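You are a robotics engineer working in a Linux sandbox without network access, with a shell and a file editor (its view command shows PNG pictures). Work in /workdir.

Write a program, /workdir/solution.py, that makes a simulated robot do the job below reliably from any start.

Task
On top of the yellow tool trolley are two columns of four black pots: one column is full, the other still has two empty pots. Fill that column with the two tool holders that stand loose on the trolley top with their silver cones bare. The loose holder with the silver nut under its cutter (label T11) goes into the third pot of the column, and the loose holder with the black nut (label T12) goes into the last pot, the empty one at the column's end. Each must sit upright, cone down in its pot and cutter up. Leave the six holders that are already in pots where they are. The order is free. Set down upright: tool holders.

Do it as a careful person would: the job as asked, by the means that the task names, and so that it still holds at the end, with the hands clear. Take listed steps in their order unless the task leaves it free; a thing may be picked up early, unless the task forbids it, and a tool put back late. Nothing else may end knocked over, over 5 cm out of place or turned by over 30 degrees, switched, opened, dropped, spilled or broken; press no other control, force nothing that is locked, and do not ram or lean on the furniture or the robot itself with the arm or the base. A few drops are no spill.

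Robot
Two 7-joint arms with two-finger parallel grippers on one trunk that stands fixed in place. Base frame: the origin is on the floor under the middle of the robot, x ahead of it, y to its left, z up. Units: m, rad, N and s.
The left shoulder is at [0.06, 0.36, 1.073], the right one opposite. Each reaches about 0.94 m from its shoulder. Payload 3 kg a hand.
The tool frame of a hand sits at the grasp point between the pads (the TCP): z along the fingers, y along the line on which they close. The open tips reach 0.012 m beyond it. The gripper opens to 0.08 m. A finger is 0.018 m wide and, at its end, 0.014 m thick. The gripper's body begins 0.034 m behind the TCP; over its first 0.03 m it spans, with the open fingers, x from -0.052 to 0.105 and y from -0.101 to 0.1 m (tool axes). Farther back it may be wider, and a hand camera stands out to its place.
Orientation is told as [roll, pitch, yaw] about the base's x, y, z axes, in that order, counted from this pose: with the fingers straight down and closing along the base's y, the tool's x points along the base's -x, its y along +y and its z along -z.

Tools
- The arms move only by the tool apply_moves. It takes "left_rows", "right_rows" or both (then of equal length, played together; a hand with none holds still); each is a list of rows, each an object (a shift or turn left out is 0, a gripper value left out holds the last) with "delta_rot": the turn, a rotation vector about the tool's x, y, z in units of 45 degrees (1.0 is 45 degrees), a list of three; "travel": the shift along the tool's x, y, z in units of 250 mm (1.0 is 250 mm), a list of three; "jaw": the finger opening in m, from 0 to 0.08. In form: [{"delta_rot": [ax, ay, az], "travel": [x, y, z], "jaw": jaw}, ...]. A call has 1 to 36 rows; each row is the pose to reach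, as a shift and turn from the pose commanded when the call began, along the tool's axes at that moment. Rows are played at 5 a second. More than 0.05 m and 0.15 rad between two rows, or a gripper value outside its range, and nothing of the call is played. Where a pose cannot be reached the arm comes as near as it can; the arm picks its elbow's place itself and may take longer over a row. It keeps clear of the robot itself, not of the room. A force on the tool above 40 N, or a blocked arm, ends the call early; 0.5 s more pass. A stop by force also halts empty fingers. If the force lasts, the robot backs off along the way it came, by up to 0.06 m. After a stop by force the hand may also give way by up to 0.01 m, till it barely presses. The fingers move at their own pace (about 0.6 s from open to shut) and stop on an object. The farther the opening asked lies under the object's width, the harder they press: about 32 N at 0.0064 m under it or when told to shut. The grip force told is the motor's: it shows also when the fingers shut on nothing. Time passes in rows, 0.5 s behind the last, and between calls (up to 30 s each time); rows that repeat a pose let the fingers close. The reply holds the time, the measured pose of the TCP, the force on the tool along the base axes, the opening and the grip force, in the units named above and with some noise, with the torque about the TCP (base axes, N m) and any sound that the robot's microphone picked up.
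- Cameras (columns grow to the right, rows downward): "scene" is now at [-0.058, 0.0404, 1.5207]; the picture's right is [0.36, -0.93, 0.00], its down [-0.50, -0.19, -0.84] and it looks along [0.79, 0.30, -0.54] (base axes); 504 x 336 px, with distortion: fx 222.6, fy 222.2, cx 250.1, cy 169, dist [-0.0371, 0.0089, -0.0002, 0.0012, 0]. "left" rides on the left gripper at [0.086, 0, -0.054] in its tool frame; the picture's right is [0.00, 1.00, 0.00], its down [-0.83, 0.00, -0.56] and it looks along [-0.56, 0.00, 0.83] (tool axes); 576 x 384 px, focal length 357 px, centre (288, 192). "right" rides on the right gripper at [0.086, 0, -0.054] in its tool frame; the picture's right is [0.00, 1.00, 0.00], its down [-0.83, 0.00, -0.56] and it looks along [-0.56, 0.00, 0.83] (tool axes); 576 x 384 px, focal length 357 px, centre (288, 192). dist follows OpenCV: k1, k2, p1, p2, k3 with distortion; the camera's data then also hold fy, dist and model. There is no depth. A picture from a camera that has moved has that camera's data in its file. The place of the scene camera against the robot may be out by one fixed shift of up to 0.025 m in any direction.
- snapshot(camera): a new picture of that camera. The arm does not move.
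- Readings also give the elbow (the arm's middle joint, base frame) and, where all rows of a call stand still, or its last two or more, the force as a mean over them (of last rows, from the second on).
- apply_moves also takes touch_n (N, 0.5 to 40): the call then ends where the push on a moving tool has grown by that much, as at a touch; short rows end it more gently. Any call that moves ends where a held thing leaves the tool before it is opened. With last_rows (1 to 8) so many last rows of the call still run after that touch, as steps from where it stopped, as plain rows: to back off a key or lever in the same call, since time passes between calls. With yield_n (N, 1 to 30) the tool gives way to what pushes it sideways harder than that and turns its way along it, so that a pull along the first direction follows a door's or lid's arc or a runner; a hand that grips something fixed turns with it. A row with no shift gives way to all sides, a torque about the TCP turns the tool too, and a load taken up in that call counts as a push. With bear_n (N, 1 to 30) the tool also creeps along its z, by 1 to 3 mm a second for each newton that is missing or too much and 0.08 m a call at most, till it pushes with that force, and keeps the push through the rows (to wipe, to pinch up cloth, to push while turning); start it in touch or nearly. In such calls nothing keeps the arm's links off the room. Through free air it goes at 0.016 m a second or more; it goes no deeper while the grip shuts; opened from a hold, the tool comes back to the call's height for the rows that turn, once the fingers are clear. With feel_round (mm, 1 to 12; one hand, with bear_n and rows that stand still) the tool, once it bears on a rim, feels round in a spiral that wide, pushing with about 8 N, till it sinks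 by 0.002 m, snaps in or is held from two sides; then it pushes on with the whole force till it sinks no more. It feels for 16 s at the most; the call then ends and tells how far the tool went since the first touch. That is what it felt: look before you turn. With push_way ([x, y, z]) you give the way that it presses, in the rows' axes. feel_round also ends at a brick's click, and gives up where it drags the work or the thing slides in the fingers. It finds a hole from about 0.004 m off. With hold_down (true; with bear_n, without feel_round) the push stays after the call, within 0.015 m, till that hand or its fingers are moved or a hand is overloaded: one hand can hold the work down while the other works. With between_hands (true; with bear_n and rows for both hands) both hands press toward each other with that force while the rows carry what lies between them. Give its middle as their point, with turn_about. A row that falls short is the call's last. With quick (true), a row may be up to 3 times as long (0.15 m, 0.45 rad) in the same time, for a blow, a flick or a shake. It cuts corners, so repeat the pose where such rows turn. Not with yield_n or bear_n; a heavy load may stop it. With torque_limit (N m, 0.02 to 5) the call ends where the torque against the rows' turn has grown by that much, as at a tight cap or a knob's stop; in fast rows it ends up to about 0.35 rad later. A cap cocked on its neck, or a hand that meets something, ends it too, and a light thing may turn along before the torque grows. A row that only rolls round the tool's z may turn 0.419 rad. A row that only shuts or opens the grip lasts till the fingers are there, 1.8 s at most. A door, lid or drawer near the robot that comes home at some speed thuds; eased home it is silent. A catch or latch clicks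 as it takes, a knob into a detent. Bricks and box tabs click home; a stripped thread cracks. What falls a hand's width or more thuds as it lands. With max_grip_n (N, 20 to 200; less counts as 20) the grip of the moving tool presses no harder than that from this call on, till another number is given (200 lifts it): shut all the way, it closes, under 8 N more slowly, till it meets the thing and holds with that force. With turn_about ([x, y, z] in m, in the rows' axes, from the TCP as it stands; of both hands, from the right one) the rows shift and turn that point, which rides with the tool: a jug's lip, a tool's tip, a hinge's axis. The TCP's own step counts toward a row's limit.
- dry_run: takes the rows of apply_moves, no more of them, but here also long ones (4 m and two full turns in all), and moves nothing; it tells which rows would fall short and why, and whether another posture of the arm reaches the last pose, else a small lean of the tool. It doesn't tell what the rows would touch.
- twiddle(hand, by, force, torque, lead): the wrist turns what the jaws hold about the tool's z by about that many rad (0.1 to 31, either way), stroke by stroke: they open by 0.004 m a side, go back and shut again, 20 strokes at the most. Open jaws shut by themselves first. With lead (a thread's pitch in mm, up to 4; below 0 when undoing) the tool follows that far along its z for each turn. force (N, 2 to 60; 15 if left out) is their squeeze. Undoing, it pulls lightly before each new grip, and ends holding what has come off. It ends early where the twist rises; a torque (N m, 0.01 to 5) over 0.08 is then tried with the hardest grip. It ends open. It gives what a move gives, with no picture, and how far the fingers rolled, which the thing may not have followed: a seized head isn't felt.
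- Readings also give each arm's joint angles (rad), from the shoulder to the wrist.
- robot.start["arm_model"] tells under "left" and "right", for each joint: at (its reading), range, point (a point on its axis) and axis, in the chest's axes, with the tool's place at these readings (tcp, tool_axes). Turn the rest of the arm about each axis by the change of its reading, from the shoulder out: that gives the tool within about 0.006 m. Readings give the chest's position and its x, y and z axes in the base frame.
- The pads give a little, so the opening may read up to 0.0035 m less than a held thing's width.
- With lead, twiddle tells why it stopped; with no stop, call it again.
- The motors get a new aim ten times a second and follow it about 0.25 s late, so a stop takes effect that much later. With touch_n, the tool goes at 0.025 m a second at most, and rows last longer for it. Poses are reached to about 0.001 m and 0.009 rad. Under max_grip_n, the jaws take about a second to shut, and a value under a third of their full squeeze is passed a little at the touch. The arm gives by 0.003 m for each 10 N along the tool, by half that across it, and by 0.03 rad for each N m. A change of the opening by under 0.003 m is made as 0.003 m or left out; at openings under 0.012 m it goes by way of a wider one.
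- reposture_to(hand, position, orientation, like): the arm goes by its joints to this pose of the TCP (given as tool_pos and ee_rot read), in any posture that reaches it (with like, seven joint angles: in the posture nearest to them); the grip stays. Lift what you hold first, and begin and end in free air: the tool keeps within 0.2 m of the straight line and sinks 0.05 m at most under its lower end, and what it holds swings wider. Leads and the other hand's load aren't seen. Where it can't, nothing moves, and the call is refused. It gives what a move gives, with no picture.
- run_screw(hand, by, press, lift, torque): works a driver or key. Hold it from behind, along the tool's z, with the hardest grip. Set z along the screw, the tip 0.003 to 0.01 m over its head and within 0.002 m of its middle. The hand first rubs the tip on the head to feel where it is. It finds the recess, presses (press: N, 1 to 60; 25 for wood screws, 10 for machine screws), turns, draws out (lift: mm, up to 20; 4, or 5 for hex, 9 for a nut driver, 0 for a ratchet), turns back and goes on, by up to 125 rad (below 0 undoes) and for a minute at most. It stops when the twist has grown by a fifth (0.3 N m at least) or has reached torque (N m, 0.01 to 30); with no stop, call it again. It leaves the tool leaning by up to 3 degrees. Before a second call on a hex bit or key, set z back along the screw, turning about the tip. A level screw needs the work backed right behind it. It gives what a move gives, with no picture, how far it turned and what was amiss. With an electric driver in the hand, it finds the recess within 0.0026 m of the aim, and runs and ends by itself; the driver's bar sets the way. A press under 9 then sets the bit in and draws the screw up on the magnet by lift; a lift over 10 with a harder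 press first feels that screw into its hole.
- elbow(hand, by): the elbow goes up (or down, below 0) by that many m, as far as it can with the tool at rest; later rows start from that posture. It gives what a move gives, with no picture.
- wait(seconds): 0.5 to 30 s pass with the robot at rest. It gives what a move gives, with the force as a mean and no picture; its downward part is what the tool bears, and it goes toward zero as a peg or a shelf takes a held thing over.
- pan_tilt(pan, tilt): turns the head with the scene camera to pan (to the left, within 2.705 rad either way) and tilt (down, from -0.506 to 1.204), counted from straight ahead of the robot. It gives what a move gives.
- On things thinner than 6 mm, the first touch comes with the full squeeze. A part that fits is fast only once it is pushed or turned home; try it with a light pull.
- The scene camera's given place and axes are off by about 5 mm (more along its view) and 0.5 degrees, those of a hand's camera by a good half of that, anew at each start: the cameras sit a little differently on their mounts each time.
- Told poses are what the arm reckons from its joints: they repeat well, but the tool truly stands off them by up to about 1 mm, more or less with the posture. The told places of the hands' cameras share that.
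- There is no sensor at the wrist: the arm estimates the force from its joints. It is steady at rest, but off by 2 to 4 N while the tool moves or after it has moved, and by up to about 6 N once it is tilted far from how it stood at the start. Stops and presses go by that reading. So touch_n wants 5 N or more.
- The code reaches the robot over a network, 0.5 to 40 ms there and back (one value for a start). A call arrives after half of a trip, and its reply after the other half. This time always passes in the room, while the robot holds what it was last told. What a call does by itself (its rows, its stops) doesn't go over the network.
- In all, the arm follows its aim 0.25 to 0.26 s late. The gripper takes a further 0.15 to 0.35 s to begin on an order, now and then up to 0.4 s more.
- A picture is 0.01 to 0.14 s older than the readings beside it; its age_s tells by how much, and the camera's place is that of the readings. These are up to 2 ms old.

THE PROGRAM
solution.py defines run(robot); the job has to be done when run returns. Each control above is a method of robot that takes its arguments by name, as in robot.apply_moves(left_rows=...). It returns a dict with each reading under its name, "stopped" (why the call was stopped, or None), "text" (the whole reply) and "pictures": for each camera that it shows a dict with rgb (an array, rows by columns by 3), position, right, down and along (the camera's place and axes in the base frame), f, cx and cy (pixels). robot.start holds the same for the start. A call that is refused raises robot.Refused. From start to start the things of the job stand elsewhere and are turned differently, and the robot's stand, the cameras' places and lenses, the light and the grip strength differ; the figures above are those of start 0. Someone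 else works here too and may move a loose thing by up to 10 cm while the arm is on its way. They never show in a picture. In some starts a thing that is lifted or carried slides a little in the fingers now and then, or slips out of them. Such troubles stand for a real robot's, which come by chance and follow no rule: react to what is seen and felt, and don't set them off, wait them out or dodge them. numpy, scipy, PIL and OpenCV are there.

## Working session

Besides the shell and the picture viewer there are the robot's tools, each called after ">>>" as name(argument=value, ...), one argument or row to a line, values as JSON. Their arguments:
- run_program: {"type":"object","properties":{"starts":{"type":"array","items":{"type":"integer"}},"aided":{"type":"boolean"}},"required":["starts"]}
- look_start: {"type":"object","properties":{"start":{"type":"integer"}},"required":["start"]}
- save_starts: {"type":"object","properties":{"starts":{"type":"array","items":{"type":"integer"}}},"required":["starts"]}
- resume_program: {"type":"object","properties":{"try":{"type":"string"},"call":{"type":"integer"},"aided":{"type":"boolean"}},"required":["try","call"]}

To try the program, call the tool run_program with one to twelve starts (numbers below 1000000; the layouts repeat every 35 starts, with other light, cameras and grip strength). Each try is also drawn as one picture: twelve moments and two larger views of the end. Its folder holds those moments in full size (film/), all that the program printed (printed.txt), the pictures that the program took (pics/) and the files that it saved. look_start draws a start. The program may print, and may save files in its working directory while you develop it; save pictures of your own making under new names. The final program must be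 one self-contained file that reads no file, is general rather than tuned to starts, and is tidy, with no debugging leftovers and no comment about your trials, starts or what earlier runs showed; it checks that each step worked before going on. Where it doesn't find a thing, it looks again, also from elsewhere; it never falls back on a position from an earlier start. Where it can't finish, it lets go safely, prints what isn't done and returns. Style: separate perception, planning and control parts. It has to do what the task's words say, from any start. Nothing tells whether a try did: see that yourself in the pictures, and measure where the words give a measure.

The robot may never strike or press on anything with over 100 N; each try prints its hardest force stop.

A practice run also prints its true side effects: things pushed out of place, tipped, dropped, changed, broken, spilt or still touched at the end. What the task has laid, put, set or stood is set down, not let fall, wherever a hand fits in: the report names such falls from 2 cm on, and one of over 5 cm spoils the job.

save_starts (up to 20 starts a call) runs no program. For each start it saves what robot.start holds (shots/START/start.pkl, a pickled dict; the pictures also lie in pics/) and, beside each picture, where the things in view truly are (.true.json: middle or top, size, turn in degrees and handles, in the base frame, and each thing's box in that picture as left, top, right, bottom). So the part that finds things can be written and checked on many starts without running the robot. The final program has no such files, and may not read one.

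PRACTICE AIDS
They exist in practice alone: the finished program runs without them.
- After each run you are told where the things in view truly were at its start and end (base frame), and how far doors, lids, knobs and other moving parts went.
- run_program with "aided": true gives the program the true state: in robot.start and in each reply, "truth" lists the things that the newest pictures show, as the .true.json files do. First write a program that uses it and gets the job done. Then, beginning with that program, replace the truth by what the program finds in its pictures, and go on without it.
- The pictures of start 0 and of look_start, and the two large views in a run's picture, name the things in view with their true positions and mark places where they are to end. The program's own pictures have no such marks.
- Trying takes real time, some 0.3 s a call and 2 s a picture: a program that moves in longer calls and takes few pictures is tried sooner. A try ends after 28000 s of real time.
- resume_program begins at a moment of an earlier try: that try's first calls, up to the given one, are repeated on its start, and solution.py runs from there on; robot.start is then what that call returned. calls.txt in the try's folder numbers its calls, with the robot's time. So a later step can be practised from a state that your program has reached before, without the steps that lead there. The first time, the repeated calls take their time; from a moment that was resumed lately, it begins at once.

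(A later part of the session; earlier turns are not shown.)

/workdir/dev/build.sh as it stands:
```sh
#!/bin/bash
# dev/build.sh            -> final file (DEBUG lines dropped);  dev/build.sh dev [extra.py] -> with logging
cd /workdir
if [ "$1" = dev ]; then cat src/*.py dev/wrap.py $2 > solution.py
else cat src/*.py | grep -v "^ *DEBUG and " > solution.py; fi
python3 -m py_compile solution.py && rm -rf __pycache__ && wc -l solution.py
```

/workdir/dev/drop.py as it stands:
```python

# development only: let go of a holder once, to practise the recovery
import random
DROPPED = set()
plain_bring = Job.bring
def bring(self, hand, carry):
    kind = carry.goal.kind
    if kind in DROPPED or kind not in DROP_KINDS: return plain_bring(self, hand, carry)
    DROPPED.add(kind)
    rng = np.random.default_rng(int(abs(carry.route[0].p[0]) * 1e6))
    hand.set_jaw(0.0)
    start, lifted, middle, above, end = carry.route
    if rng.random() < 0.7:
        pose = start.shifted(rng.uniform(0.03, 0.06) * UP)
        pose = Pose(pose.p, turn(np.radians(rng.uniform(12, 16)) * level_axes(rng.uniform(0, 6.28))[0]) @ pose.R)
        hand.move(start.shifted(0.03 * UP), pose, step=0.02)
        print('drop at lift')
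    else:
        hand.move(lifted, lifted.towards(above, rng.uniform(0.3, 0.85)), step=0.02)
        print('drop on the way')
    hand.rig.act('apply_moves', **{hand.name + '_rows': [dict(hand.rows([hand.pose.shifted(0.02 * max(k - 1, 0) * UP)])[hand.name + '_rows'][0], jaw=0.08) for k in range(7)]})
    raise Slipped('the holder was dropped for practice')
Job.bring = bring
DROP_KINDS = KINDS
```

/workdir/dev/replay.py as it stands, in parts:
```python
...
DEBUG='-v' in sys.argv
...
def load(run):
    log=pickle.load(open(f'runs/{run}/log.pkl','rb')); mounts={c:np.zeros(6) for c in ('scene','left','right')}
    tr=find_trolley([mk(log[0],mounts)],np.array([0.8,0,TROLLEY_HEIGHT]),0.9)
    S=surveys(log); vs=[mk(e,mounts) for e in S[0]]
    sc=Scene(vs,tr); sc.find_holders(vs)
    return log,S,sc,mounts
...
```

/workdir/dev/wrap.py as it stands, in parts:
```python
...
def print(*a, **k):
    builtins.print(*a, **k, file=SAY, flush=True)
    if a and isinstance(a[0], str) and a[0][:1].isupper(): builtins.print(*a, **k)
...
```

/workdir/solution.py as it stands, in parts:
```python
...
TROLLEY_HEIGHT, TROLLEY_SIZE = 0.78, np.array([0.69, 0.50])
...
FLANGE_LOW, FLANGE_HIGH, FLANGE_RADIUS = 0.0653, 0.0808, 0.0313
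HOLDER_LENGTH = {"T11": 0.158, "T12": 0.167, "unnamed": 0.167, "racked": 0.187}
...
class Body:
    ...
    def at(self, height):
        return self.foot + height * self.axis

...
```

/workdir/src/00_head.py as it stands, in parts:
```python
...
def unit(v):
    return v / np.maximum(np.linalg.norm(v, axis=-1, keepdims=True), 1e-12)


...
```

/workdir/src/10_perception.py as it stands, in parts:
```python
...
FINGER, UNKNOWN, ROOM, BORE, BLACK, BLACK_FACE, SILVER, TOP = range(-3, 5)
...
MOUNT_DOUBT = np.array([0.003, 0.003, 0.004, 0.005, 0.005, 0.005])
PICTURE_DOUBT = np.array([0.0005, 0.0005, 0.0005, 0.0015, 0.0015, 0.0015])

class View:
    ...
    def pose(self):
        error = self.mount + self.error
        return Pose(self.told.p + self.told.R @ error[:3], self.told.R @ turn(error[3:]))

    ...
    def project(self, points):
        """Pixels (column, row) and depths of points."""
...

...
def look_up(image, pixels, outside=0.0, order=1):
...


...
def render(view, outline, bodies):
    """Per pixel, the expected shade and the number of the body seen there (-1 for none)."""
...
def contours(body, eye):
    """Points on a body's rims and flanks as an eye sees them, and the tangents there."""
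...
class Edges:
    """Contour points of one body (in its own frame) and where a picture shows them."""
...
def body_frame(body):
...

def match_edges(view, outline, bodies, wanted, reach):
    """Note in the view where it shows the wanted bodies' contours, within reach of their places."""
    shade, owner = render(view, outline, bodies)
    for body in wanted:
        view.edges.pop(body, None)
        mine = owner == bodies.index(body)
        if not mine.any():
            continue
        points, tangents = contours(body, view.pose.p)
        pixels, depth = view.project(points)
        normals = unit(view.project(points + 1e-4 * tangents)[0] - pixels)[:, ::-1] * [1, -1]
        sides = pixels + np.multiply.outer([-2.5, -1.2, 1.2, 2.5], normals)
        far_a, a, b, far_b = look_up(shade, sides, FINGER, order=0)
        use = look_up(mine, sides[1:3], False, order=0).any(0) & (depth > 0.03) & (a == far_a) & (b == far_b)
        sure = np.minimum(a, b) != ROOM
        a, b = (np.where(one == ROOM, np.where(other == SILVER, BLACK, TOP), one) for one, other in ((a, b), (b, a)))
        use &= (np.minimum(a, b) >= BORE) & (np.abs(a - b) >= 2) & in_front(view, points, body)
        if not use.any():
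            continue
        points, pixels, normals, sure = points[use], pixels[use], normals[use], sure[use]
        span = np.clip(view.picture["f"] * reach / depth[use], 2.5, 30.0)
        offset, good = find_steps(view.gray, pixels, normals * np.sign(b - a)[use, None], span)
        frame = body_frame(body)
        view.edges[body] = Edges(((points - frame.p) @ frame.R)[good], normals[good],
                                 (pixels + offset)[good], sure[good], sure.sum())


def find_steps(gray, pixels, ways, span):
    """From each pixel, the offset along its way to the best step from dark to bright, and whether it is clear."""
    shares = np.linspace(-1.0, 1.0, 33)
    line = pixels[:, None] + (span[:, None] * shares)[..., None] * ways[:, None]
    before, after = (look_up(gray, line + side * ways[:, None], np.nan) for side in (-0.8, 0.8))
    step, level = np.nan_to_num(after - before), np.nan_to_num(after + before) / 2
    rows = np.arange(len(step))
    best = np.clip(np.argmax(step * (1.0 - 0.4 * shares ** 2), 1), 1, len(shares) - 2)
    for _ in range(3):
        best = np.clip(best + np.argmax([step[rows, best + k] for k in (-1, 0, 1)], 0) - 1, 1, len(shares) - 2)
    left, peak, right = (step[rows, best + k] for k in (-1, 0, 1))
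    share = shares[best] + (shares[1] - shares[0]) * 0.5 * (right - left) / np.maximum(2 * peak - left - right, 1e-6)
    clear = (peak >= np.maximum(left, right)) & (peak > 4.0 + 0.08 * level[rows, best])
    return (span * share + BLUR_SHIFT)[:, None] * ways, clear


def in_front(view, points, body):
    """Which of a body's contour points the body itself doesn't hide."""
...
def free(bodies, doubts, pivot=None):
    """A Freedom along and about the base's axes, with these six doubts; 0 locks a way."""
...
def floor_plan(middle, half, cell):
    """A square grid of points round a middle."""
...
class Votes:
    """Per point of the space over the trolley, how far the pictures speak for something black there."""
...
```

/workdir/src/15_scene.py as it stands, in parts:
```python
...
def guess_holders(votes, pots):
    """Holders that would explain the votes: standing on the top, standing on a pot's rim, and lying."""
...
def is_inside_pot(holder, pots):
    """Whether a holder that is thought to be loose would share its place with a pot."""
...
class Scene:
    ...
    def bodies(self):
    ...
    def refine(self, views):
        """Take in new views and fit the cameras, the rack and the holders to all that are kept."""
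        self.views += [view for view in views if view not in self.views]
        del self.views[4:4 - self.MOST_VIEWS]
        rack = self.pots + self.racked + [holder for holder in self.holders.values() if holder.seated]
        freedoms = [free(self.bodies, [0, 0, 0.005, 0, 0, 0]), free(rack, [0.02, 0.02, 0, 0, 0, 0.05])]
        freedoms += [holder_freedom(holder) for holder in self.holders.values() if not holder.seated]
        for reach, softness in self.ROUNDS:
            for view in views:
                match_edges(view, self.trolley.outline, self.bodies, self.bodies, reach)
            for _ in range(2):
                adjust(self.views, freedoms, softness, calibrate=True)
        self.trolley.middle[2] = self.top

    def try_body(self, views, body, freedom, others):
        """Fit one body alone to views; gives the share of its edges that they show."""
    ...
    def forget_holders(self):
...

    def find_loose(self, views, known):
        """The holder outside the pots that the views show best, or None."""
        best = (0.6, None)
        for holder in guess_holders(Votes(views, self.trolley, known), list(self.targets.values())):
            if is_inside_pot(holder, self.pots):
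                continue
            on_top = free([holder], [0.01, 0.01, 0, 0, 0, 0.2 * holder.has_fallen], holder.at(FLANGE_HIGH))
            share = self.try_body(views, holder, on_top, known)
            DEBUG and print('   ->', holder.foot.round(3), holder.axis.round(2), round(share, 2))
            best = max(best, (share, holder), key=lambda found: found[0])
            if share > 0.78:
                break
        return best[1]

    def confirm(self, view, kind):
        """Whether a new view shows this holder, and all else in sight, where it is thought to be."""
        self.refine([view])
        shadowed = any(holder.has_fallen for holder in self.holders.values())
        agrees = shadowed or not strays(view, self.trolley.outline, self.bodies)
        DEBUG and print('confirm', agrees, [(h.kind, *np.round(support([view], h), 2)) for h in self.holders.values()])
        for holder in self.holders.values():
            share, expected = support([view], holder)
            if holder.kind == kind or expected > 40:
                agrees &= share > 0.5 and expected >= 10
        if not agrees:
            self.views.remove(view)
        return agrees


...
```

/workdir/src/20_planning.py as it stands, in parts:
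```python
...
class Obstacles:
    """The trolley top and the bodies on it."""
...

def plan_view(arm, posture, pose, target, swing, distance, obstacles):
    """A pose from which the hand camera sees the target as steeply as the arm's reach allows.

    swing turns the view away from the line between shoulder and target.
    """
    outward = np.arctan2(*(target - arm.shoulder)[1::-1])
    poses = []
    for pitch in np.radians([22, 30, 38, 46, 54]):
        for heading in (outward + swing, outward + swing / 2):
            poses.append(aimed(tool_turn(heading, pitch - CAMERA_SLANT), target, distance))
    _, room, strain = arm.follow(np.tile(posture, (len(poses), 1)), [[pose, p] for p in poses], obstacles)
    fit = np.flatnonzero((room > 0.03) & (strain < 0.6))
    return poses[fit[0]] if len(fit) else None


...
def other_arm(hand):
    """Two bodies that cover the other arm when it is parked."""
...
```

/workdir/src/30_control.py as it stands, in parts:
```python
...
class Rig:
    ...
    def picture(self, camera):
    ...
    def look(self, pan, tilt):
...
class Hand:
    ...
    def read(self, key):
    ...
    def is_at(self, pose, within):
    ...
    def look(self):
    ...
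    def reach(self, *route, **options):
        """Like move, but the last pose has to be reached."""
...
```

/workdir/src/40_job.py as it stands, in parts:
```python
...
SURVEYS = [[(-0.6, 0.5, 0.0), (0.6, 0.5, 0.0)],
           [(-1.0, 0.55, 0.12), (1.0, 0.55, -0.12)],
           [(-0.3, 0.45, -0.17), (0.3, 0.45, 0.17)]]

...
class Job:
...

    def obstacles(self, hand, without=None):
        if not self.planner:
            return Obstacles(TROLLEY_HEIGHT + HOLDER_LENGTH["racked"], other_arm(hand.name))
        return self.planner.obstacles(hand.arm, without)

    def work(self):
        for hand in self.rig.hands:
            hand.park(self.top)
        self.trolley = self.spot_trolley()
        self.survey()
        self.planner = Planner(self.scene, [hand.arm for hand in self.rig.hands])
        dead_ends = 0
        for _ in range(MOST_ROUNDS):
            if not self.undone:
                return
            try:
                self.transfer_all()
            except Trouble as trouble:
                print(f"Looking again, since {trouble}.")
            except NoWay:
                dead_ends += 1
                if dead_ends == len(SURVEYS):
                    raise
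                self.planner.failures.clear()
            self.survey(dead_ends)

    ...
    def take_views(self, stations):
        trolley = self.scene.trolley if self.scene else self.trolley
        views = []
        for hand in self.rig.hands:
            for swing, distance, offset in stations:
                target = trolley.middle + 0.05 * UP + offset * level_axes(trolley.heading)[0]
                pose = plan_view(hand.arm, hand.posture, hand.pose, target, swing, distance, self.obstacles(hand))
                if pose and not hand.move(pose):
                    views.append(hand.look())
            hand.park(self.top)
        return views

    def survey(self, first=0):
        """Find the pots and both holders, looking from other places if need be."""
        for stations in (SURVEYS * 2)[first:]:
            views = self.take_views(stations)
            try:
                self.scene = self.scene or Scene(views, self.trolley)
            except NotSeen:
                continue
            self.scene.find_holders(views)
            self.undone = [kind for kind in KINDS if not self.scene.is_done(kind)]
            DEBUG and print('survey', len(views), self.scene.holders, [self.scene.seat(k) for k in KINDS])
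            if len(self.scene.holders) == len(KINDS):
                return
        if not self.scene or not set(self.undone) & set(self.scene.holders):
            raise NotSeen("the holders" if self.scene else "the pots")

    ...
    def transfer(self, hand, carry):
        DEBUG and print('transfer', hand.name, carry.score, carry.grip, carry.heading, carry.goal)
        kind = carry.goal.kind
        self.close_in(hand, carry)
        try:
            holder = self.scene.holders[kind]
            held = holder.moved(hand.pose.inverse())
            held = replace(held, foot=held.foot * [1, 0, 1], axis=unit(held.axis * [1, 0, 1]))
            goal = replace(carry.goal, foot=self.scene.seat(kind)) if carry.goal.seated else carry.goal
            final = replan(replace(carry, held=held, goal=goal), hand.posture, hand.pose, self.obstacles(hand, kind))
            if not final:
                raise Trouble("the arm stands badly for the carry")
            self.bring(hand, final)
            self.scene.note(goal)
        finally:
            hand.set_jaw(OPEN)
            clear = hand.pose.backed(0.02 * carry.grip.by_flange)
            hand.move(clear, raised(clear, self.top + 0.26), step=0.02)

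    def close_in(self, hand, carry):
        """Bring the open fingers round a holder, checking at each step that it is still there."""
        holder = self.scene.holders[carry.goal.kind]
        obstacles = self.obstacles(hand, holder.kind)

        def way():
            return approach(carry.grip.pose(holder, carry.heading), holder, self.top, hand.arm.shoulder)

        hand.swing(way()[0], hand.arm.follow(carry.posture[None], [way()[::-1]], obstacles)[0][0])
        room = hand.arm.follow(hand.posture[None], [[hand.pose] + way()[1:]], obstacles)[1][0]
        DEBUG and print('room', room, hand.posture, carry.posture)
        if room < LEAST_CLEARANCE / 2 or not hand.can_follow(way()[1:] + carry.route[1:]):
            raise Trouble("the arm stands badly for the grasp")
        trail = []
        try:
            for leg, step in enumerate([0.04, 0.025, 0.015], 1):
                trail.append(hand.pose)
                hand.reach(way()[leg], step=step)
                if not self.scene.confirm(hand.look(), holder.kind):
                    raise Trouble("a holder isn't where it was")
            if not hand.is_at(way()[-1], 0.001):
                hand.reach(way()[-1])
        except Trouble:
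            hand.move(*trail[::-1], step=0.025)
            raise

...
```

```bash
cd /workdir && python3 - <<'EOF'
p='src/10_perception.py'; s=open(p).read()
a=s.index('def match_edges'); b=s.index('def find_steps')
s=s[:a]+'''def expected_edges(view, shade, mine, body):
    """The contour points at which a view should show a step in brightness, given its rendering.

    Gives the points, the ways from dark to bright in the picture, and which of them are sure.
    """
    points, tangents = contours(body, view.pose.p)
    pixels, depth = view.project(points)
    normals = unit(view.project(points + 1e-4 * tangents)[0] - pixels)[:, ::-1] * [1, -1]
    sides = pixels + np.multiply.outer([-2.5, -1.2, 1.2, 2.5], normals)
    far_a, a, b, far_b = look_up(shade, sides, FINGER, order=0)
    use = look_up(mine, sides[1:3], False, order=0).any(0) & (depth > 0.03) & (a == far_a) & (b == far_b)
    sure = np.minimum(a, b) != ROOM
    a, b = (np.where(one == ROOM, np.where(other == SILVER, BLACK, TOP), one) for one, other in ((a, b), (b, a)))
    use &= (np.minimum(a, b) >= BORE) & (np.abs(a - b) >= 2) & in_front(view, points, body)
    return points[use], (normals * np.sign(b - a)[:, None])[use], sure[use]


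def match_edges(view, outline, bodies, wanted, reach):
    """Note in the view where it shows the wanted bodies' contours, within reach of their places."""
    shade, owner = render(view, outline, bodies)
    for body in wanted:
        points, ways, sure = expected_edges(view, shade, owner == bodies.index(body), body)
        pixels, depth = view.project(points)
        offset, good = find_steps(view.gray, pixels, ways, np.clip(view.picture["f"] * reach / depth, 2.5, 30.0))
        frame = body_frame(body)
        view.edges[body] = Edges(((points - frame.p) @ frame.R)[good], ways[good],
                                 (pixels + offset)[good], sure[good], sure.sum())


def contrasts(views, outline, body, others, shifts):
    """For each shift of a body, how sharply the pictures step from black to bright along its contours."""
    steps = []
    for view in views:
        shade, owner = render(view, outline, [body] + others)
        points, ways, sure = expected_edges(view, shade, owner == 0, body)
        pixels = view.project(points[sure] + shifts[:, None])[0]
        dark, bright = (look_up(view.gray, pixels + side * ways[sure]) for side in (-2.0, 2.0))
        steps.append(np.clip((bright - dark) / (bright + dark + 20.0) / 0.4, -1.0, 1.0))
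    steps = np.hstack(steps)
    return steps.sum(1) / (steps.shape[1] + 40)


'''+s[b:]
open(p,'w').write(s)
p='src/15_scene.py'; s=open(p).read()
a=s.index('    def find_loose'); b=s.index('    def confirm')
s=s[:a]+'''    def find_loose(self, views, known):
        """The holder outside the pots that the views show best, or None."""
        best, outline = (0.3, None), self.trolley.outline
        shifts = floor_plan(np.zeros(3), 0.02, 0.002).reshape(-1, 3)
        for holder in guess_holders(Votes(views, self.trolley, known), list(self.targets.values())):
            holder.foot = holder.foot + shifts[np.argmax(contrasts(views, outline, holder, known, shifts))]
            if is_inside_pot(holder, self.pots):
                continue
            on_top = free([holder], [0.01, 0.01, 0, 0, 0, 0.2 * holder.has_fallen], holder.at(FLANGE_HIGH))
            share = self.try_body(views, holder, on_top, known)
            contrast = contrasts(views, outline, holder, known, np.zeros((1, 3)))[0]
            DEBUG and print('   ->', holder.foot.round(3), holder.axis.round(2), round(share, 2), round(contrast, 2))
            if share > 0.6 and contrast > best[0]:
                best = (contrast, holder)
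                if share > 0.8 and not holder.has_fallen:
                    break
        return best[1]

'''+s[b:]
s=s.replace('[:16]:','[:10]:')
open(p,'w').write(s)
EOF
export OMP_NUM_THREADS=1; python3 dev/replay.py 010_start2 151 -v | tail -38 > /tmp/a.txt & python3 dev/replay.py 010_start7 60 -v | tail -62 > /tmp/b.txt; wait; cat /tmp/a.txt /tmp/b.txt
```

```text
stand 0.84   -> [0.63  0.09  0.776] [0. 0. 1.] 0.99 0.75
stand 0.6   -> [0.814 0.258 0.776] [0. 0. 1.] 1.0 0.8
nut [0.63  0.09  0.776] 0.2563441460331281
nut [0.814 0.258 0.776] 0.5649187942345937
stand 0.18   -> [0.657 0.129 0.776] [0. 0. 1.] 0.2 0.16
stand 0.11   -> [0.86  0.545 0.776] [0. 0. 1.] 0.27 0.16
stand 0.11   -> [1.009 0.335 0.776] [0. 0. 1.] 0.24 0.22
stand 0.11   -> [1.025 0.321 0.776] [0. 0. 1.] 0.28 0.18
lying 2.16   -> [0.631 0.046 0.808] [0.58 0.82 0.  ] 0.8 0.62
lying 2.16   -> [0.63  0.046 0.82 ] [ 0.57  0.8  -0.17] 0.52 0.53
lying 2.07   -> [0.631 0.047 0.808] [0.58 0.82 0.  ] 0.82 0.62
lying 2.07   -> [0.625 0.049 0.82 ] [ 0.64  0.75 -0.17] 0.58 0.51
lying 2.03   -> [0.65  0.042 0.808] [0.35 0.94 0.  ] 0.46 0.42
lying 2.03   -> [0.652 0.038 0.82 ] [ 0.28  0.95 -0.17] 0.34 0.34
lying 2.0   -> [0.748 0.134 0.808] [-0.96 -0.27  0.  ] 0.35 0.4
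lying 2.0   -> [0.751 0.133 0.82 ] [-0.96 -0.24 -0.17] 0.36 0.41
lying 1.98   -> [0.755 0.116 0.808] [-1.   -0.03  0.  ] 0.35 0.38
lying 1.98   -> [0.757 0.116 0.82 ] [-0.99 -0.05 -0.17] 0.32 0.37
lying 1.92   -> [0.711 0.203 0.808] [-0.29 -0.96  0.  ] 0.25 0.22
lying 1.92   -> [0.709 0.205 0.82 ] [-0.26 -0.95 -0.17] 0.31 0.28
lying 1.89   -> [0.67  0.032 0.808] [0.03 1.   0.  ] 0.31 0.27
lying 1.89   -> [0.666 0.021 0.82 ] [-0.01  0.99 -0.17] 0.28 0.29
lying 1.89   -> [0.719 0.165 0.808] [-0.62 -0.79  0.  ] 0.56 0.41
lying 1.89   -> [0.725 0.164 0.82 ] [-0.66 -0.73 -0.17] 0.41 0.32
lying 1.87   -> [0.747 0.149 0.808] [-0.89 -0.45  0.  ] 0.32 0.33
lying 1.87   -> [0.744 0.151 0.82 ] [-0.87 -0.47 -0.17] 0.33 0.37
lying 1.82   -> [0.747 0.098 0.808] [-0.98  0.22  0.  ] 0.3 0.27
lying 1.82   -> [0.752 0.096 0.82 ] [-0.96  0.23 -0.17] 0.24 0.21
nut [0.584 0.202 0.781] 0.2609575122594833
nut [0.631 0.047 0.808] 0.5876287897427876
#151 n4 6s | T11 [0.677 0.111 0.808] err 2.7 tilt 90/90  | T12 [0.584 0.202 0.865] err 3.1 tilt 0/0 seated 
stand 0.89   -> [ 0.447 -0.344  0.782] [0. 0. 1.] 0.98 0.71
stand 0.61   -> [ 0.754 -0.383  0.782] [0. 0. 1.] 0.99 0.79
nut [ 0.447 -0.344  0.782] 0.2159975270430247
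nut [ 0.754 -0.383  0.782] 0.6405513823032379
stand 0.11   -> [ 1.012 -0.213  0.782] [0. 0. 1.] 0.35 0.2
stand 0.11   -> [ 1.012 -0.202  0.782] [0. 0. 1.] 0.24 0.19
stand 0.1   -> [ 1.014 -0.281  0.782] [0. 0. 1.] 0.0 0.15
stand 0.1   -> [ 0.431 -0.422  0.782] [0. 0. 1.] 0.14 0.18
lying 2.31   -> [ 0.748 -0.378  0.813] [ 1.   -0.09  0.  ] 0.92 0.79
lying 2.31   -> [ 0.745 -0.375  0.826] [ 0.98 -0.13 -0.17] 0.79 0.73
lying 2.18   -> [ 0.748 -0.378  0.813] [ 1.   -0.09  0.  ] 0.92 0.8
lying 2.18   -> [ 0.746 -0.374  0.826] [ 0.98 -0.14 -0.17] 0.8 0.72
lying 2.04   -> [ 0.748 -0.381  0.813] [ 1.   -0.05  0.  ] 0.85 0.79
lying 2.04   -> [ 0.753 -0.394  0.826] [ 0.98  0.14 -0.17] 0.42 0.44
lying 2.01   -> [ 0.449 -0.339  0.813] [-0.16 -0.99  0.  ] 0.93 0.72
lying 2.01   -> [ 0.45  -0.336  0.826] [-0.18 -0.97 -0.17] 0.8 0.64
lying 1.93   -> [ 0.449 -0.339  0.813] [-0.16 -0.99  0.  ] 0.93 0.71
lying 1.93   -> [ 0.452 -0.337  0.826] [-0.2  -0.97 -0.17] 0.82 0.66
lying 1.87   -> [ 0.521 -0.463  0.813] [-0.95  0.31  0.  ] 0.46 0.42
lying 1.87   -> [ 0.524 -0.458  0.826] [-0.96  0.23 -0.17] 0.32 0.36
lying 1.86   -> [ 0.461 -0.341  0.813] [-0.35 -0.94  0.  ] 0.5 0.53
lying 1.86   -> [ 0.461 -0.338  0.826] [-0.33 -0.93 -0.17] 0.61 0.59
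lying 1.81   -> [ 0.887 -0.33   0.813] [-0.72 -0.69  0.  ] 0.36 0.34
lying 1.81   -> [ 0.884 -0.328  0.826] [-0.68 -0.71 -0.17] 0.34 0.41
lying 1.78   -> [ 0.794 -0.437  0.813] [0.56 0.83 0.  ] 0.29 0.26
lying 1.78   -> [ 0.772 -0.429  0.826] [ 0.5   0.85 -0.17] 0.29 0.29
lying 1.78   -> [ 0.759 -0.417  0.813] [0.89 0.45 0.  ] 0.31 0.32
lying 1.78   -> [ 0.772 -0.418  0.826] [ 0.84  0.51 -0.17] 0.33 0.34
stand 0.11   -> [ 1.012 -0.213  0.782] [0. 0. 1.] 0.36 0.21
stand 0.11   -> [ 1.012 -0.202  0.782] [0. 0. 1.] 0.24 0.19
stand 0.1   -> [ 1.044 -0.274  0.782] [0. 0. 1.] 0.0 -0.01
stand 0.1   -> [ 1.014 -0.278  0.782] [0. 0. 1.] 0.0 0.17
lying 2.01   -> [ 0.449 -0.339  0.813] [-0.16 -0.99  0.  ] 0.93 0.72
lying 2.01   -> [ 0.45  -0.336  0.826] [-0.18 -0.97 -0.17] 0.8 0.64
lying 1.94   -> [ 0.449 -0.339  0.813] [-0.16 -0.99  0.  ] 0.93 0.71
lying 1.94   -> [ 0.452 -0.337  0.826] [-0.2  -0.97 -0.17] 0.82 0.66
lying 1.87   -> [ 0.521 -0.463  0.813] [-0.95  0.31  0.  ] 0.46 0.42
lying 1.87   -> [ 0.524 -0.458  0.826] [-0.96  0.23 -0.17] 0.32 0.36
lying 1.87   -> [ 0.461 -0.341  0.813] [-0.35 -0.94  0.  ] 0.5 0.53
lying 1.87   -> [ 0.461 -0.338  0.826] [-0.33 -0.93 -0.17] 0.61 0.59
lying 1.71   -> [ 0.465 -0.482  0.813] [-0.38  0.93  0.  ] 0.36 0.34
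lying 1.71   -> [ 0.473 -0.512  0.826] [-0.5   0.85 -0.17] 0.22 0.27
lying 1.7   -> [ 0.485 -0.351  0.813] [-0.64 -0.77  0.  ] 0.32 0.35
lying 1.7   -> [ 0.485 -0.349  0.826] [-0.63 -0.76 -0.17] 0.32 0.34
lying 1.69   -> [ 0.483 -0.499  0.813] [-0.67  0.75  0.  ] 0.33 0.39
lying 1.69   -> [ 0.487 -0.495  0.826] [-0.69  0.7  -0.17] 0.3 0.32
lying 1.59   -> [ 0.505 -0.365  0.813] [-0.86 -0.52  0.  ] 0.28 0.24
lying 1.59   -> [ 0.505 -0.365  0.826] [-0.85 -0.51 -0.17] 0.27 0.24
lying 1.59   -> [ 0.506 -0.481  0.813] [-0.85  0.52  0.  ] 0.4 0.34
lying 1.59   -> [ 0.509 -0.478  0.826] [-0.87  0.46 -0.17] 0.4 0.37
lying 1.56   -> [ 0.519 -0.469  0.813] [-0.99  0.14  0.  ] 0.36 0.31
lying 1.56   -> [ 0.529 -0.445  0.826] [-0.98  0.09 -0.17] 0.29 0.25
nut [ 0.748 -0.378  0.813] 0.4680106500784556
nut [ 0.449 -0.339  0.813] 0.153926146030426
#60 n4 11s | T11 [ 0.826 -0.385  0.813] err 2.5 tilt 91/90  | T12 [ 0.435 -0.421  0.814] err 3.1 tilt 90/90  
```

```bash
cd /workdir && export OMP_NUM_THREADS=1; (python3 dev/replay.py 010_start5 33 77 227 257 267 277 288 298 308 329 346 > /tmp/a.txt; python3 dev/replay.py 010_start7 >> /tmp/a.txt;  python3 dev/replay.py 007_start4 >> /tmp/a.txt) & (python3 dev/replay.py 010_start10 33 58 68 76 200 220 248 287 381 408 435 > /tmp/b.txt;  python3 dev/replay.py 010_start2 >> /tmp/b.txt); wait; cat /tmp/a.txt /tmp/b.txt | cut -c1-170
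```

```text
#33 n4 2s | T11 [0.816 0.204 0.857] err 0.5 tilt 0/0  | T12 [ 0.726 -0.04   0.862] err 1.1 tilt 0/0  
#77 n4 6s | T11 [0.752 0.238 0.862] err 0.6 tilt 0/0 seated | T12 [0.68  0.039 0.809] err 1.2 tilt 98/99  
#227 n4 7s | T11 [0.752 0.238 0.862] err 0.7 tilt 0/0 seated | T12 [0.68  0.039 0.809] err 1.1 tilt 98/99  
#257 n4 6s | T11 [0.752 0.238 0.862] err 0.7 tilt 0/0 seated | T12 MISSING [(0.167, [0.557, -0.051, 0.811], 90)]
#267 n4 6s | T11 [0.752 0.238 0.863] err 0.4 tilt 0/0 seated | T12 MISSING [(0.167, [0.557, -0.051, 0.811], 90)]
#277 n4 6s | T11 [0.752 0.238 0.862] err 0.7 tilt 0/0 seated | T12 [ 0.557 -0.049  0.808] err 3.5 tilt 89/90  
#288 n4 6s | T11 [0.752 0.238 0.862] err 0.9 tilt 0/0 seated | T12 MISSING [(0.167, [0.557, -0.051, 0.811], 90)]
#298 n4 6s | T11 MISSING | T12 MISSING [(0.167, [0.557, -0.051, 0.811], 90)]
#308 n4 7s | T11 [0.752 0.238 0.863] err 0.5 tilt 0/0 seated | T12 [ 0.557 -0.051  0.81 ] err 1.5 tilt 89/90  
#329 n4 6s | T11 [0.752 0.238 0.863] err 0.6 tilt 0/0 seated | T12 [ 0.557 -0.052  0.809] err 1.8 tilt 89/90  
#346 n4 7s | T11 MISSING | T12 MISSING [(0.167, [0.557, -0.051, 0.811], 90)]
#34 n4 7s | T11 [ 0.826 -0.385  0.813] err 2.0 tilt 91/90  | T12 [ 0.447 -0.344  0.865] err 2.5 tilt 0/0  
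#60 n4 12s | T11 [ 0.826 -0.385  0.813] err 2.4 tilt 91/90  | T12 [ 0.435 -0.421  0.814] err 3.1 tilt 90/90  
#78 n4 12s | T11 [ 0.826 -0.385  0.813] err 2.2 tilt 91/90  | T12 [ 0.435 -0.421  0.814] err 2.9 tilt 90/90  
#107 n4 7s | T11 [ 0.826 -0.385  0.813] err 2.2 tilt 91/90  | T12 [ 0.508 -0.422  0.865] err 2.3 tilt 0/0  
#145 n4 6s | T11 [ 0.826 -0.385  0.813] err 2.2 tilt 91/90  | T12 [ 0.59  -0.269  0.87 ] err 2.6 tilt 0/0 seated 
#174 n4 7s | T11 [ 0.85  -0.444  0.813] err 2.1 tilt 91/90  | T12 [ 0.59  -0.269  0.87 ] err 2.6 tilt 0/0 seated 
#194 n4 7s | T11 [ 0.85  -0.444  0.813] err 2.0 tilt 91/90  | T12 [ 0.59  -0.269  0.87 ] err 2.5 tilt 0/0 seated 
#223 n4 6s | T11 [ 0.837 -0.433  0.812] err 2.5 tilt 90/90  | T12 [ 0.59  -0.269  0.87 ] err 2.6 tilt 0/0 seated 
#241 n4 6s | T11 [ 0.837 -0.433  0.813] err 2.5 tilt 90/90  | T12 [ 0.59  -0.269  0.87 ] err 2.6 tilt 0/0 seated 
#259 n4 7s | T11 [ 0.837 -0.433  0.812] err 2.4 tilt 91/90  | T12 [ 0.59  -0.269  0.87 ] err 2.6 tilt 0/0 seated 
#277 n4 6s | T11 [ 0.837 -0.433  0.813] err 2.5 tilt 90/90  | T12 [ 0.59  -0.269  0.87 ] err 2.6 tilt 0/0 seated 
#297 n4 6s | T11 [ 0.837 -0.433  0.813] err 2.5 tilt 90/90  | T12 [ 0.59  -0.269  0.87 ] err 2.6 tilt 0/0 seated 
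#325 n4 7s | T11 [ 0.832 -0.434  0.812] err 2.0 tilt 90/90  | T12 [ 0.591 -0.269  0.87 ] err 2.6 tilt 0/0 seated 
#354 n4 7s | T11 [ 0.842 -0.433  0.812] err 2.5 tilt 90/90  | T12 [ 0.59  -0.269  0.87 ] err 2.6 tilt 0/0 seated 
#383 n4 7s | T11 [ 0.831 -0.433  0.813] err 2.5 tilt 91/90  | T12 [ 0.59  -0.269  0.87 ] err 2.6 tilt 0/0 seated 
#412 n4 7s | T11 [ 0.842 -0.434  0.813] err 2.0 tilt 91/90  | T12 [ 0.59  -0.269  0.87 ] err 2.6 tilt 0/0 seated 
#32 n4 7s | T11 [1.038 0.291 0.805] err 6.6 tilt 89/90  | T12 [0.705 0.055 0.859] err 4.6 tilt 0/0  
#56 n4 7s | T11 [1.038 0.291 0.806] err 6.2 tilt 89/90  | T12 [0.704 0.056 0.859] err 4.5 tilt 0/0  
#86 n4 7s | T11 [1.037 0.291 0.805] err 6.6 tilt 89/90  | T12 [0.702 0.135 0.864] err 4.7 tilt 0/0 seated 
#96 n4 7s | T11 [1.038 0.291 0.805] err 6.6 tilt 89/90  | T12 [0.702 0.135 0.864] err 4.7 tilt 0/0 seated 
#106 n4 6s | T11 MISSING | T12 [0.702 0.135 0.866] err 2.8 tilt 0/0 seated [(0.158, [1.037, 0.288, 0.811], 90)]
#116 n4 7s | T11 [1.038 0.29  0.809] err 3.2 tilt 90/90  | T12 [0.702 0.135 0.866] err 2.7 tilt 0/0 seated 
#127 n4 7s | T11 [1.038 0.291 0.808] err 4.2 tilt 89/90  | T12 [0.701 0.135 0.866] err 2.5 tilt 0/0 seated 
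#137 n4 7s | T11 MISSING | T12 [0.701 0.135 0.866] err 2.7 tilt 0/0 seated [(0.158, [1.037, 0.288, 0.811], 90)]
#147 n4 7s | T11 MISSING | T12 [0.701 0.135 0.866] err 2.5 tilt 0/0 seated [(0.158, [1.037, 0.288, 0.811], 90)]
#33 n4 6s | T11 [0.891 0.228 0.81 ] err 1.2 tilt 91/90  | T12 [0.609 0.107 0.862] err 0.8 tilt 0/0  
#58 n4 7s | T11 [0.891 0.228 0.81 ] err 1.1 tilt 91/90  | T12 [0.595 0.175 0.932] err 1.1 tilt 0/0  
#68 n3 6s | T11 [0.892 0.229 0.81 ] err 1.4 tilt 91/90  | T12 [0.595 0.175 0.932] err 1.4 tilt 0/0  
#76 n4 8s | T11 [0.891 0.228 0.81 ] err 0.8 tilt 91/90  | T12 [0.595 0.175 0.932] err 1.1 tilt 0/0  
#200 n4 11s | T11 [0.892 0.228 0.81 ] err 1.0 tilt 91/90  | T12 [0.62  0.051 0.811] err 0.4 tilt 90/90  
#220 n4 12s | T11 [0.892 0.228 0.81 ] err 1.2 tilt 92/90  | T12 [0.62  0.051 0.811] err 0.3 tilt 90/90  
#248 n4 7s | T11 [0.892 0.228 0.809] err 1.2 tilt 92/90  | T12 [0.64  0.063 0.862] err 0.8 tilt 0/0  
#287 n4 7s | T11 [0.892 0.228 0.81 ] err 1.1 tilt 91/90  | T12 [0.59  0.209 0.867] err 2.0 tilt 0/0 seated 
#381 n3 5s | T11 [0.751 0.164 0.81 ] err 0.8 tilt 91/90  | T12 [0.59  0.209 0.868] err 1.9 tilt 0/0 seated 
#408 n3 1s | T11 [0.745 0.156 0.858] err 0.3 tilt 0/0  | T12 [0.59  0.209 0.867] err 2.0 tilt 0/0 seated 
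#435 n3 1s | T11 [0.668 0.287 0.863] err 1.1 tilt 0/0 seated | T12 [0.59  0.209 0.867] err 2.0 tilt 0/0 seated 
#33 n4 7s | T11 [0.806 0.188 0.808] err 3.1 tilt 90/90  | T12 [0.63  0.089 0.86 ] err 3.3 tilt 0/0  
#60 n4 7s | T11 [0.806 0.188 0.808] err 3.3 tilt 90/90  | T12 [0.628 0.087 0.86 ] err 3.5 tilt 0/0  
#98 n4 7s | T11 [0.806 0.188 0.808] err 3.2 tilt 90/90  | T12 [0.584 0.202 0.865] err 3.3 tilt 0/0 seated 
#126 n4 2s | T11 [0.615 0.024 0.855] err 2.7 tilt 0/0  | T12 [0.584 0.201 0.865] err 3.2 tilt 0/0 seated 
#151 n4 7s | T11 [0.676 0.111 0.808] err 2.7 tilt 90/90  | T12 [0.584 0.201 0.865] err 3.2 tilt 0/0 seated 
#178 n4 6s | T11 [0.65  0.152 0.808] err 3.2 tilt 90/90  | T12 [0.584 0.201 0.865] err 3.3 tilt 0/0 seated 
#188 n3 5s | T11 [0.65  0.152 0.808] err 3.2 tilt 91/90  | T12 [0.584 0.201 0.865] err 3.1 tilt 0/0 seated 
#196 n4 6s | T11 [0.65  0.152 0.81 ] err 1.0 tilt 90/90  | T12 [0.584 0.201 0.868] err 0.8 tilt 0/0 seated 
```

```bash
cd /workdir && python3 - <<'EOF'
import json,glob
z=set()
for f in glob.glob('shots/*/pics/000_scene.true.json'):
    for t in json.load(open(f))['things']:
        if 'top' in t: z.add(round(t['top'][2],3))
print(z)
p='src/40_job.py'; s=open(p).read()
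s=s.replace('''           [(-1.0, 0.55, 0.12), (1.0, 0.55, -0.12)],
           [(-0.3, 0.45, -0.17), (0.3, 0.45, 0.17)]]''','''           [(-0.5, 0.5, -0.2), (0.5, 0.5, -0.2)],
           [(-0.5, 0.5, 0.2), (0.5, 0.5, 0.2)],
           [(-1.0, 0.58, -0.05), (0.0, 0.58, -0.05), (1.0, 0.58, -0.05)]]''')
a=s.index('    def obstacles(self'); b=s.index('    def work')
s=s[:a]+s[b:]
s=s.replace('''        for hand in self.rig.hands:
            for swing, distance, offset in stations:
''','''        for hand in self.rig.hands:
            obstacles = Obstacles(self.top + HOLDER_LENGTH["racked"], other_arm(hand.name))
            for swing, distance, offset in stations:
''').replace('swing, distance, self.obstacles(hand))','swing, distance, obstacles)')
s=s.replace('self.obstacles(hand, kind)','self.planner.obstacles(hand.arm, kind)').replace('self.obstacles(hand, holder.kind)','self.planner.obstacles(hand.arm, holder.kind)')
s=s.replace('''        for stations in (SURVEYS * 2)[first:]:
''','''        if self.scene:
            self.scene.forget_holders()
        for stations in SURVEYS[first:] + SURVEYS[:first]:
''')
s=s.replace('''            for leg, step in enumerate([0.04, 0.025, 0.015], 1):
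                trail.append(hand.pose)
                hand.reach(way()[leg], step=step)
                if not self.scene.confirm(hand.look(), holder.kind):
''','''            for leg, step in enumerate([0.04, 0.025] + [0.015] * (not holder.has_fallen), 1):
                trail.append(hand.pose)
                hand.reach(way()[leg], step=step)
                if not self.scene.confirm(hand.look(), holder.kind):
''').replace('''            if not hand.is_at(way()[-1], 0.001):
                hand.reach(way()[-1])
''','''            if not hand.is_at(way()[-1], 0.001):
                trail.append(hand.pose)
                hand.reach(way()[-1], step=0.015)
''')
open(p,'w').write(s)
p='src/15_scene.py'; s=open(p).read()
s=s.replace('''        freedoms = [free(self.bodies, [0, 0, 0.005, 0, 0, 0]), free(rack, [0.02, 0.02, 0, 0, 0, 0.05])]
''','''        height = replace(free(self.bodies, [0, 0, HEIGHT_DOUBT, 0, 0, 0]), spent=(self.top - TROLLEY_HEIGHT) / HEIGHT_DOUBT)
        freedoms = [height, free(rack, [0.02, 0.02, 0, 0, 0, 0.05])]
''')
open(p,'w').write(s)
p='src/10_perception.py'; s=open(p).read()
s=s.replace('''PICTURE_DOUBT = ''','''HEIGHT_DOUBT = 0.002
PICTURE_DOUBT = ''',1)
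open(p,'w').write(s)
EOF
export OMP_NUM_THREADS=1; python3 dev/replay.py 007_start4 32 86 > /tmp/a.txt & python3 dev/replay.py 010_start2 33 126 > /tmp/b.txt; wait; cat /tmp/a.txt /tmp/b.txt | cut -c1-170; dev/build.sh dev
```

```text
{0.784}
#32 n4 7s | T11 [1.038 0.291 0.808] err 4.2 tilt 89/90  | T12 [0.705 0.055 0.862] err 2.1 tilt 0/0  
#86 n4 6s | T11 [1.038 0.291 0.808] err 4.3 tilt 89/90  | T12 [0.702 0.135 0.867] err 2.1 tilt 0/0 seated 
#33 n4 7s | T11 [0.806 0.188 0.81 ] err 1.0 tilt 90/90  | T12 [0.63  0.089 0.862] err 1.2 tilt 0/0  
#126 n4 2s | T11 [0.615 0.024 0.858] err 0.8 tilt 0/0  | T12 [0.584 0.201 0.867] err 1.1 tilt 0/0 seated 
1586 solution.py
```

```bash
cd /workdir
cp -r src /tmp/src_v2; dev/build.sh dev dev/drop.py; sed -n '/^class Job/,/def transfer(self/p' src/40_job.py
```

```text
1610 solution.py
class Job:
    """Look, move what is not yet in its pot, and look again, till both holders are seen in their pots."""

    def __init__(self, robot):
        self.rig = Rig(robot)
        self.trolley = self.scene = self.planner = None
        self.undone = list(KINDS)

    @property
    def top(self):
        return self.scene.top if self.scene else TROLLEY_HEIGHT

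    def work(self):
        for hand in self.rig.hands:
            hand.park(self.top)
        self.trolley = self.spot_trolley()
        self.survey()
        self.planner = Planner(self.scene, [hand.arm for hand in self.rig.hands])
        dead_ends = 0
        for _ in range(MOST_ROUNDS):
            if not self.undone:
                return
            try:
                self.transfer_all()
            except Trouble as trouble:
                print(f"Looking again, since {trouble}.")
            except NoWay:
                dead_ends += 1
                if dead_ends == len(SURVEYS):
                    raise
                self.planner.failures.clear()
            self.survey(dead_ends)

    def spot_trolley(self):
        for pan, tilt in [(0.0, 0.75), (0.4, 0.65), (-0.4, 0.65), (0.0, 0.5)]:
            trolley = find_trolley([self.rig.look(pan, tilt)], np.array([0.8, 0.0, TROLLEY_HEIGHT]), 0.9)
            if trolley:
                return trolley
        raise NotSeen("the trolley")

    def take_views(self, stations):
        trolley = self.scene.trolley if self.scene else self.trolley
        views = []
        for hand in self.rig.hands:
            obstacles = Obstacles(self.top + HOLDER_LENGTH["racked"], other_arm(hand.name))
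            for swing, distance, offset in stations:
                target = trolley.middle + 0.05 * UP + offset * level_axes(trolley.heading)[0]
                pose = plan_view(hand.arm, hand.posture, hand.pose, target, swing, distance, obstacles)
                if pose and not hand.move(pose):
                    views.append(hand.look())
            hand.park(self.top)
        return views

    def survey(self, first=0):
        """Find the pots and both holders, looking from other places if need be."""
        if self.scene:
            self.scene.forget_holders()
        for stations in SURVEYS[first:] + SURVEYS[:first]:
            views = self.take_views(stations)
            try:
                self.scene = self.scene or Scene(views, self.trolley)
            except NotSeen:
                continue
            self.scene.find_holders(views)
            self.undone = [kind for kind in KINDS if not self.scene.is_done(kind)]
            DEBUG and print('survey', len(views), self.scene.holders, [self.scene.seat(k) for k in KINDS])
            if len(self.scene.holders) == len(KINDS):
                return
        if not self.scene or not set(self.undone) & set(self.scene.holders):
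            raise NotSeen("the holders" if self.scene else "the pots")

    def transfer_all(self):
        """Move holders till none is left, or till one has been put down outside the pots."""
        while todo := [kind for kind in self.scene.holders if not self.scene.is_done(kind)]:
            carry = self.planner.next_carry(todo)
            if not carry:
                raise NoWay
            hand = self.rig.hands[HANDS.index(carry.arm.hand)]
            try:
                self.transfer(hand, carry)
            except Trouble as trouble:
                if not isinstance(trouble, Slipped):
                    self.planner.shun(carry)
                raise
            finally:
                hand.park(self.top)
            if not carry.goal.seated:
                return

    def transfer(self, hand, carry):
```

```bash
cd /workdir && dev/build.sh dev && grep -c DROP solution.py
```

```text
1586 solution.py
0
```

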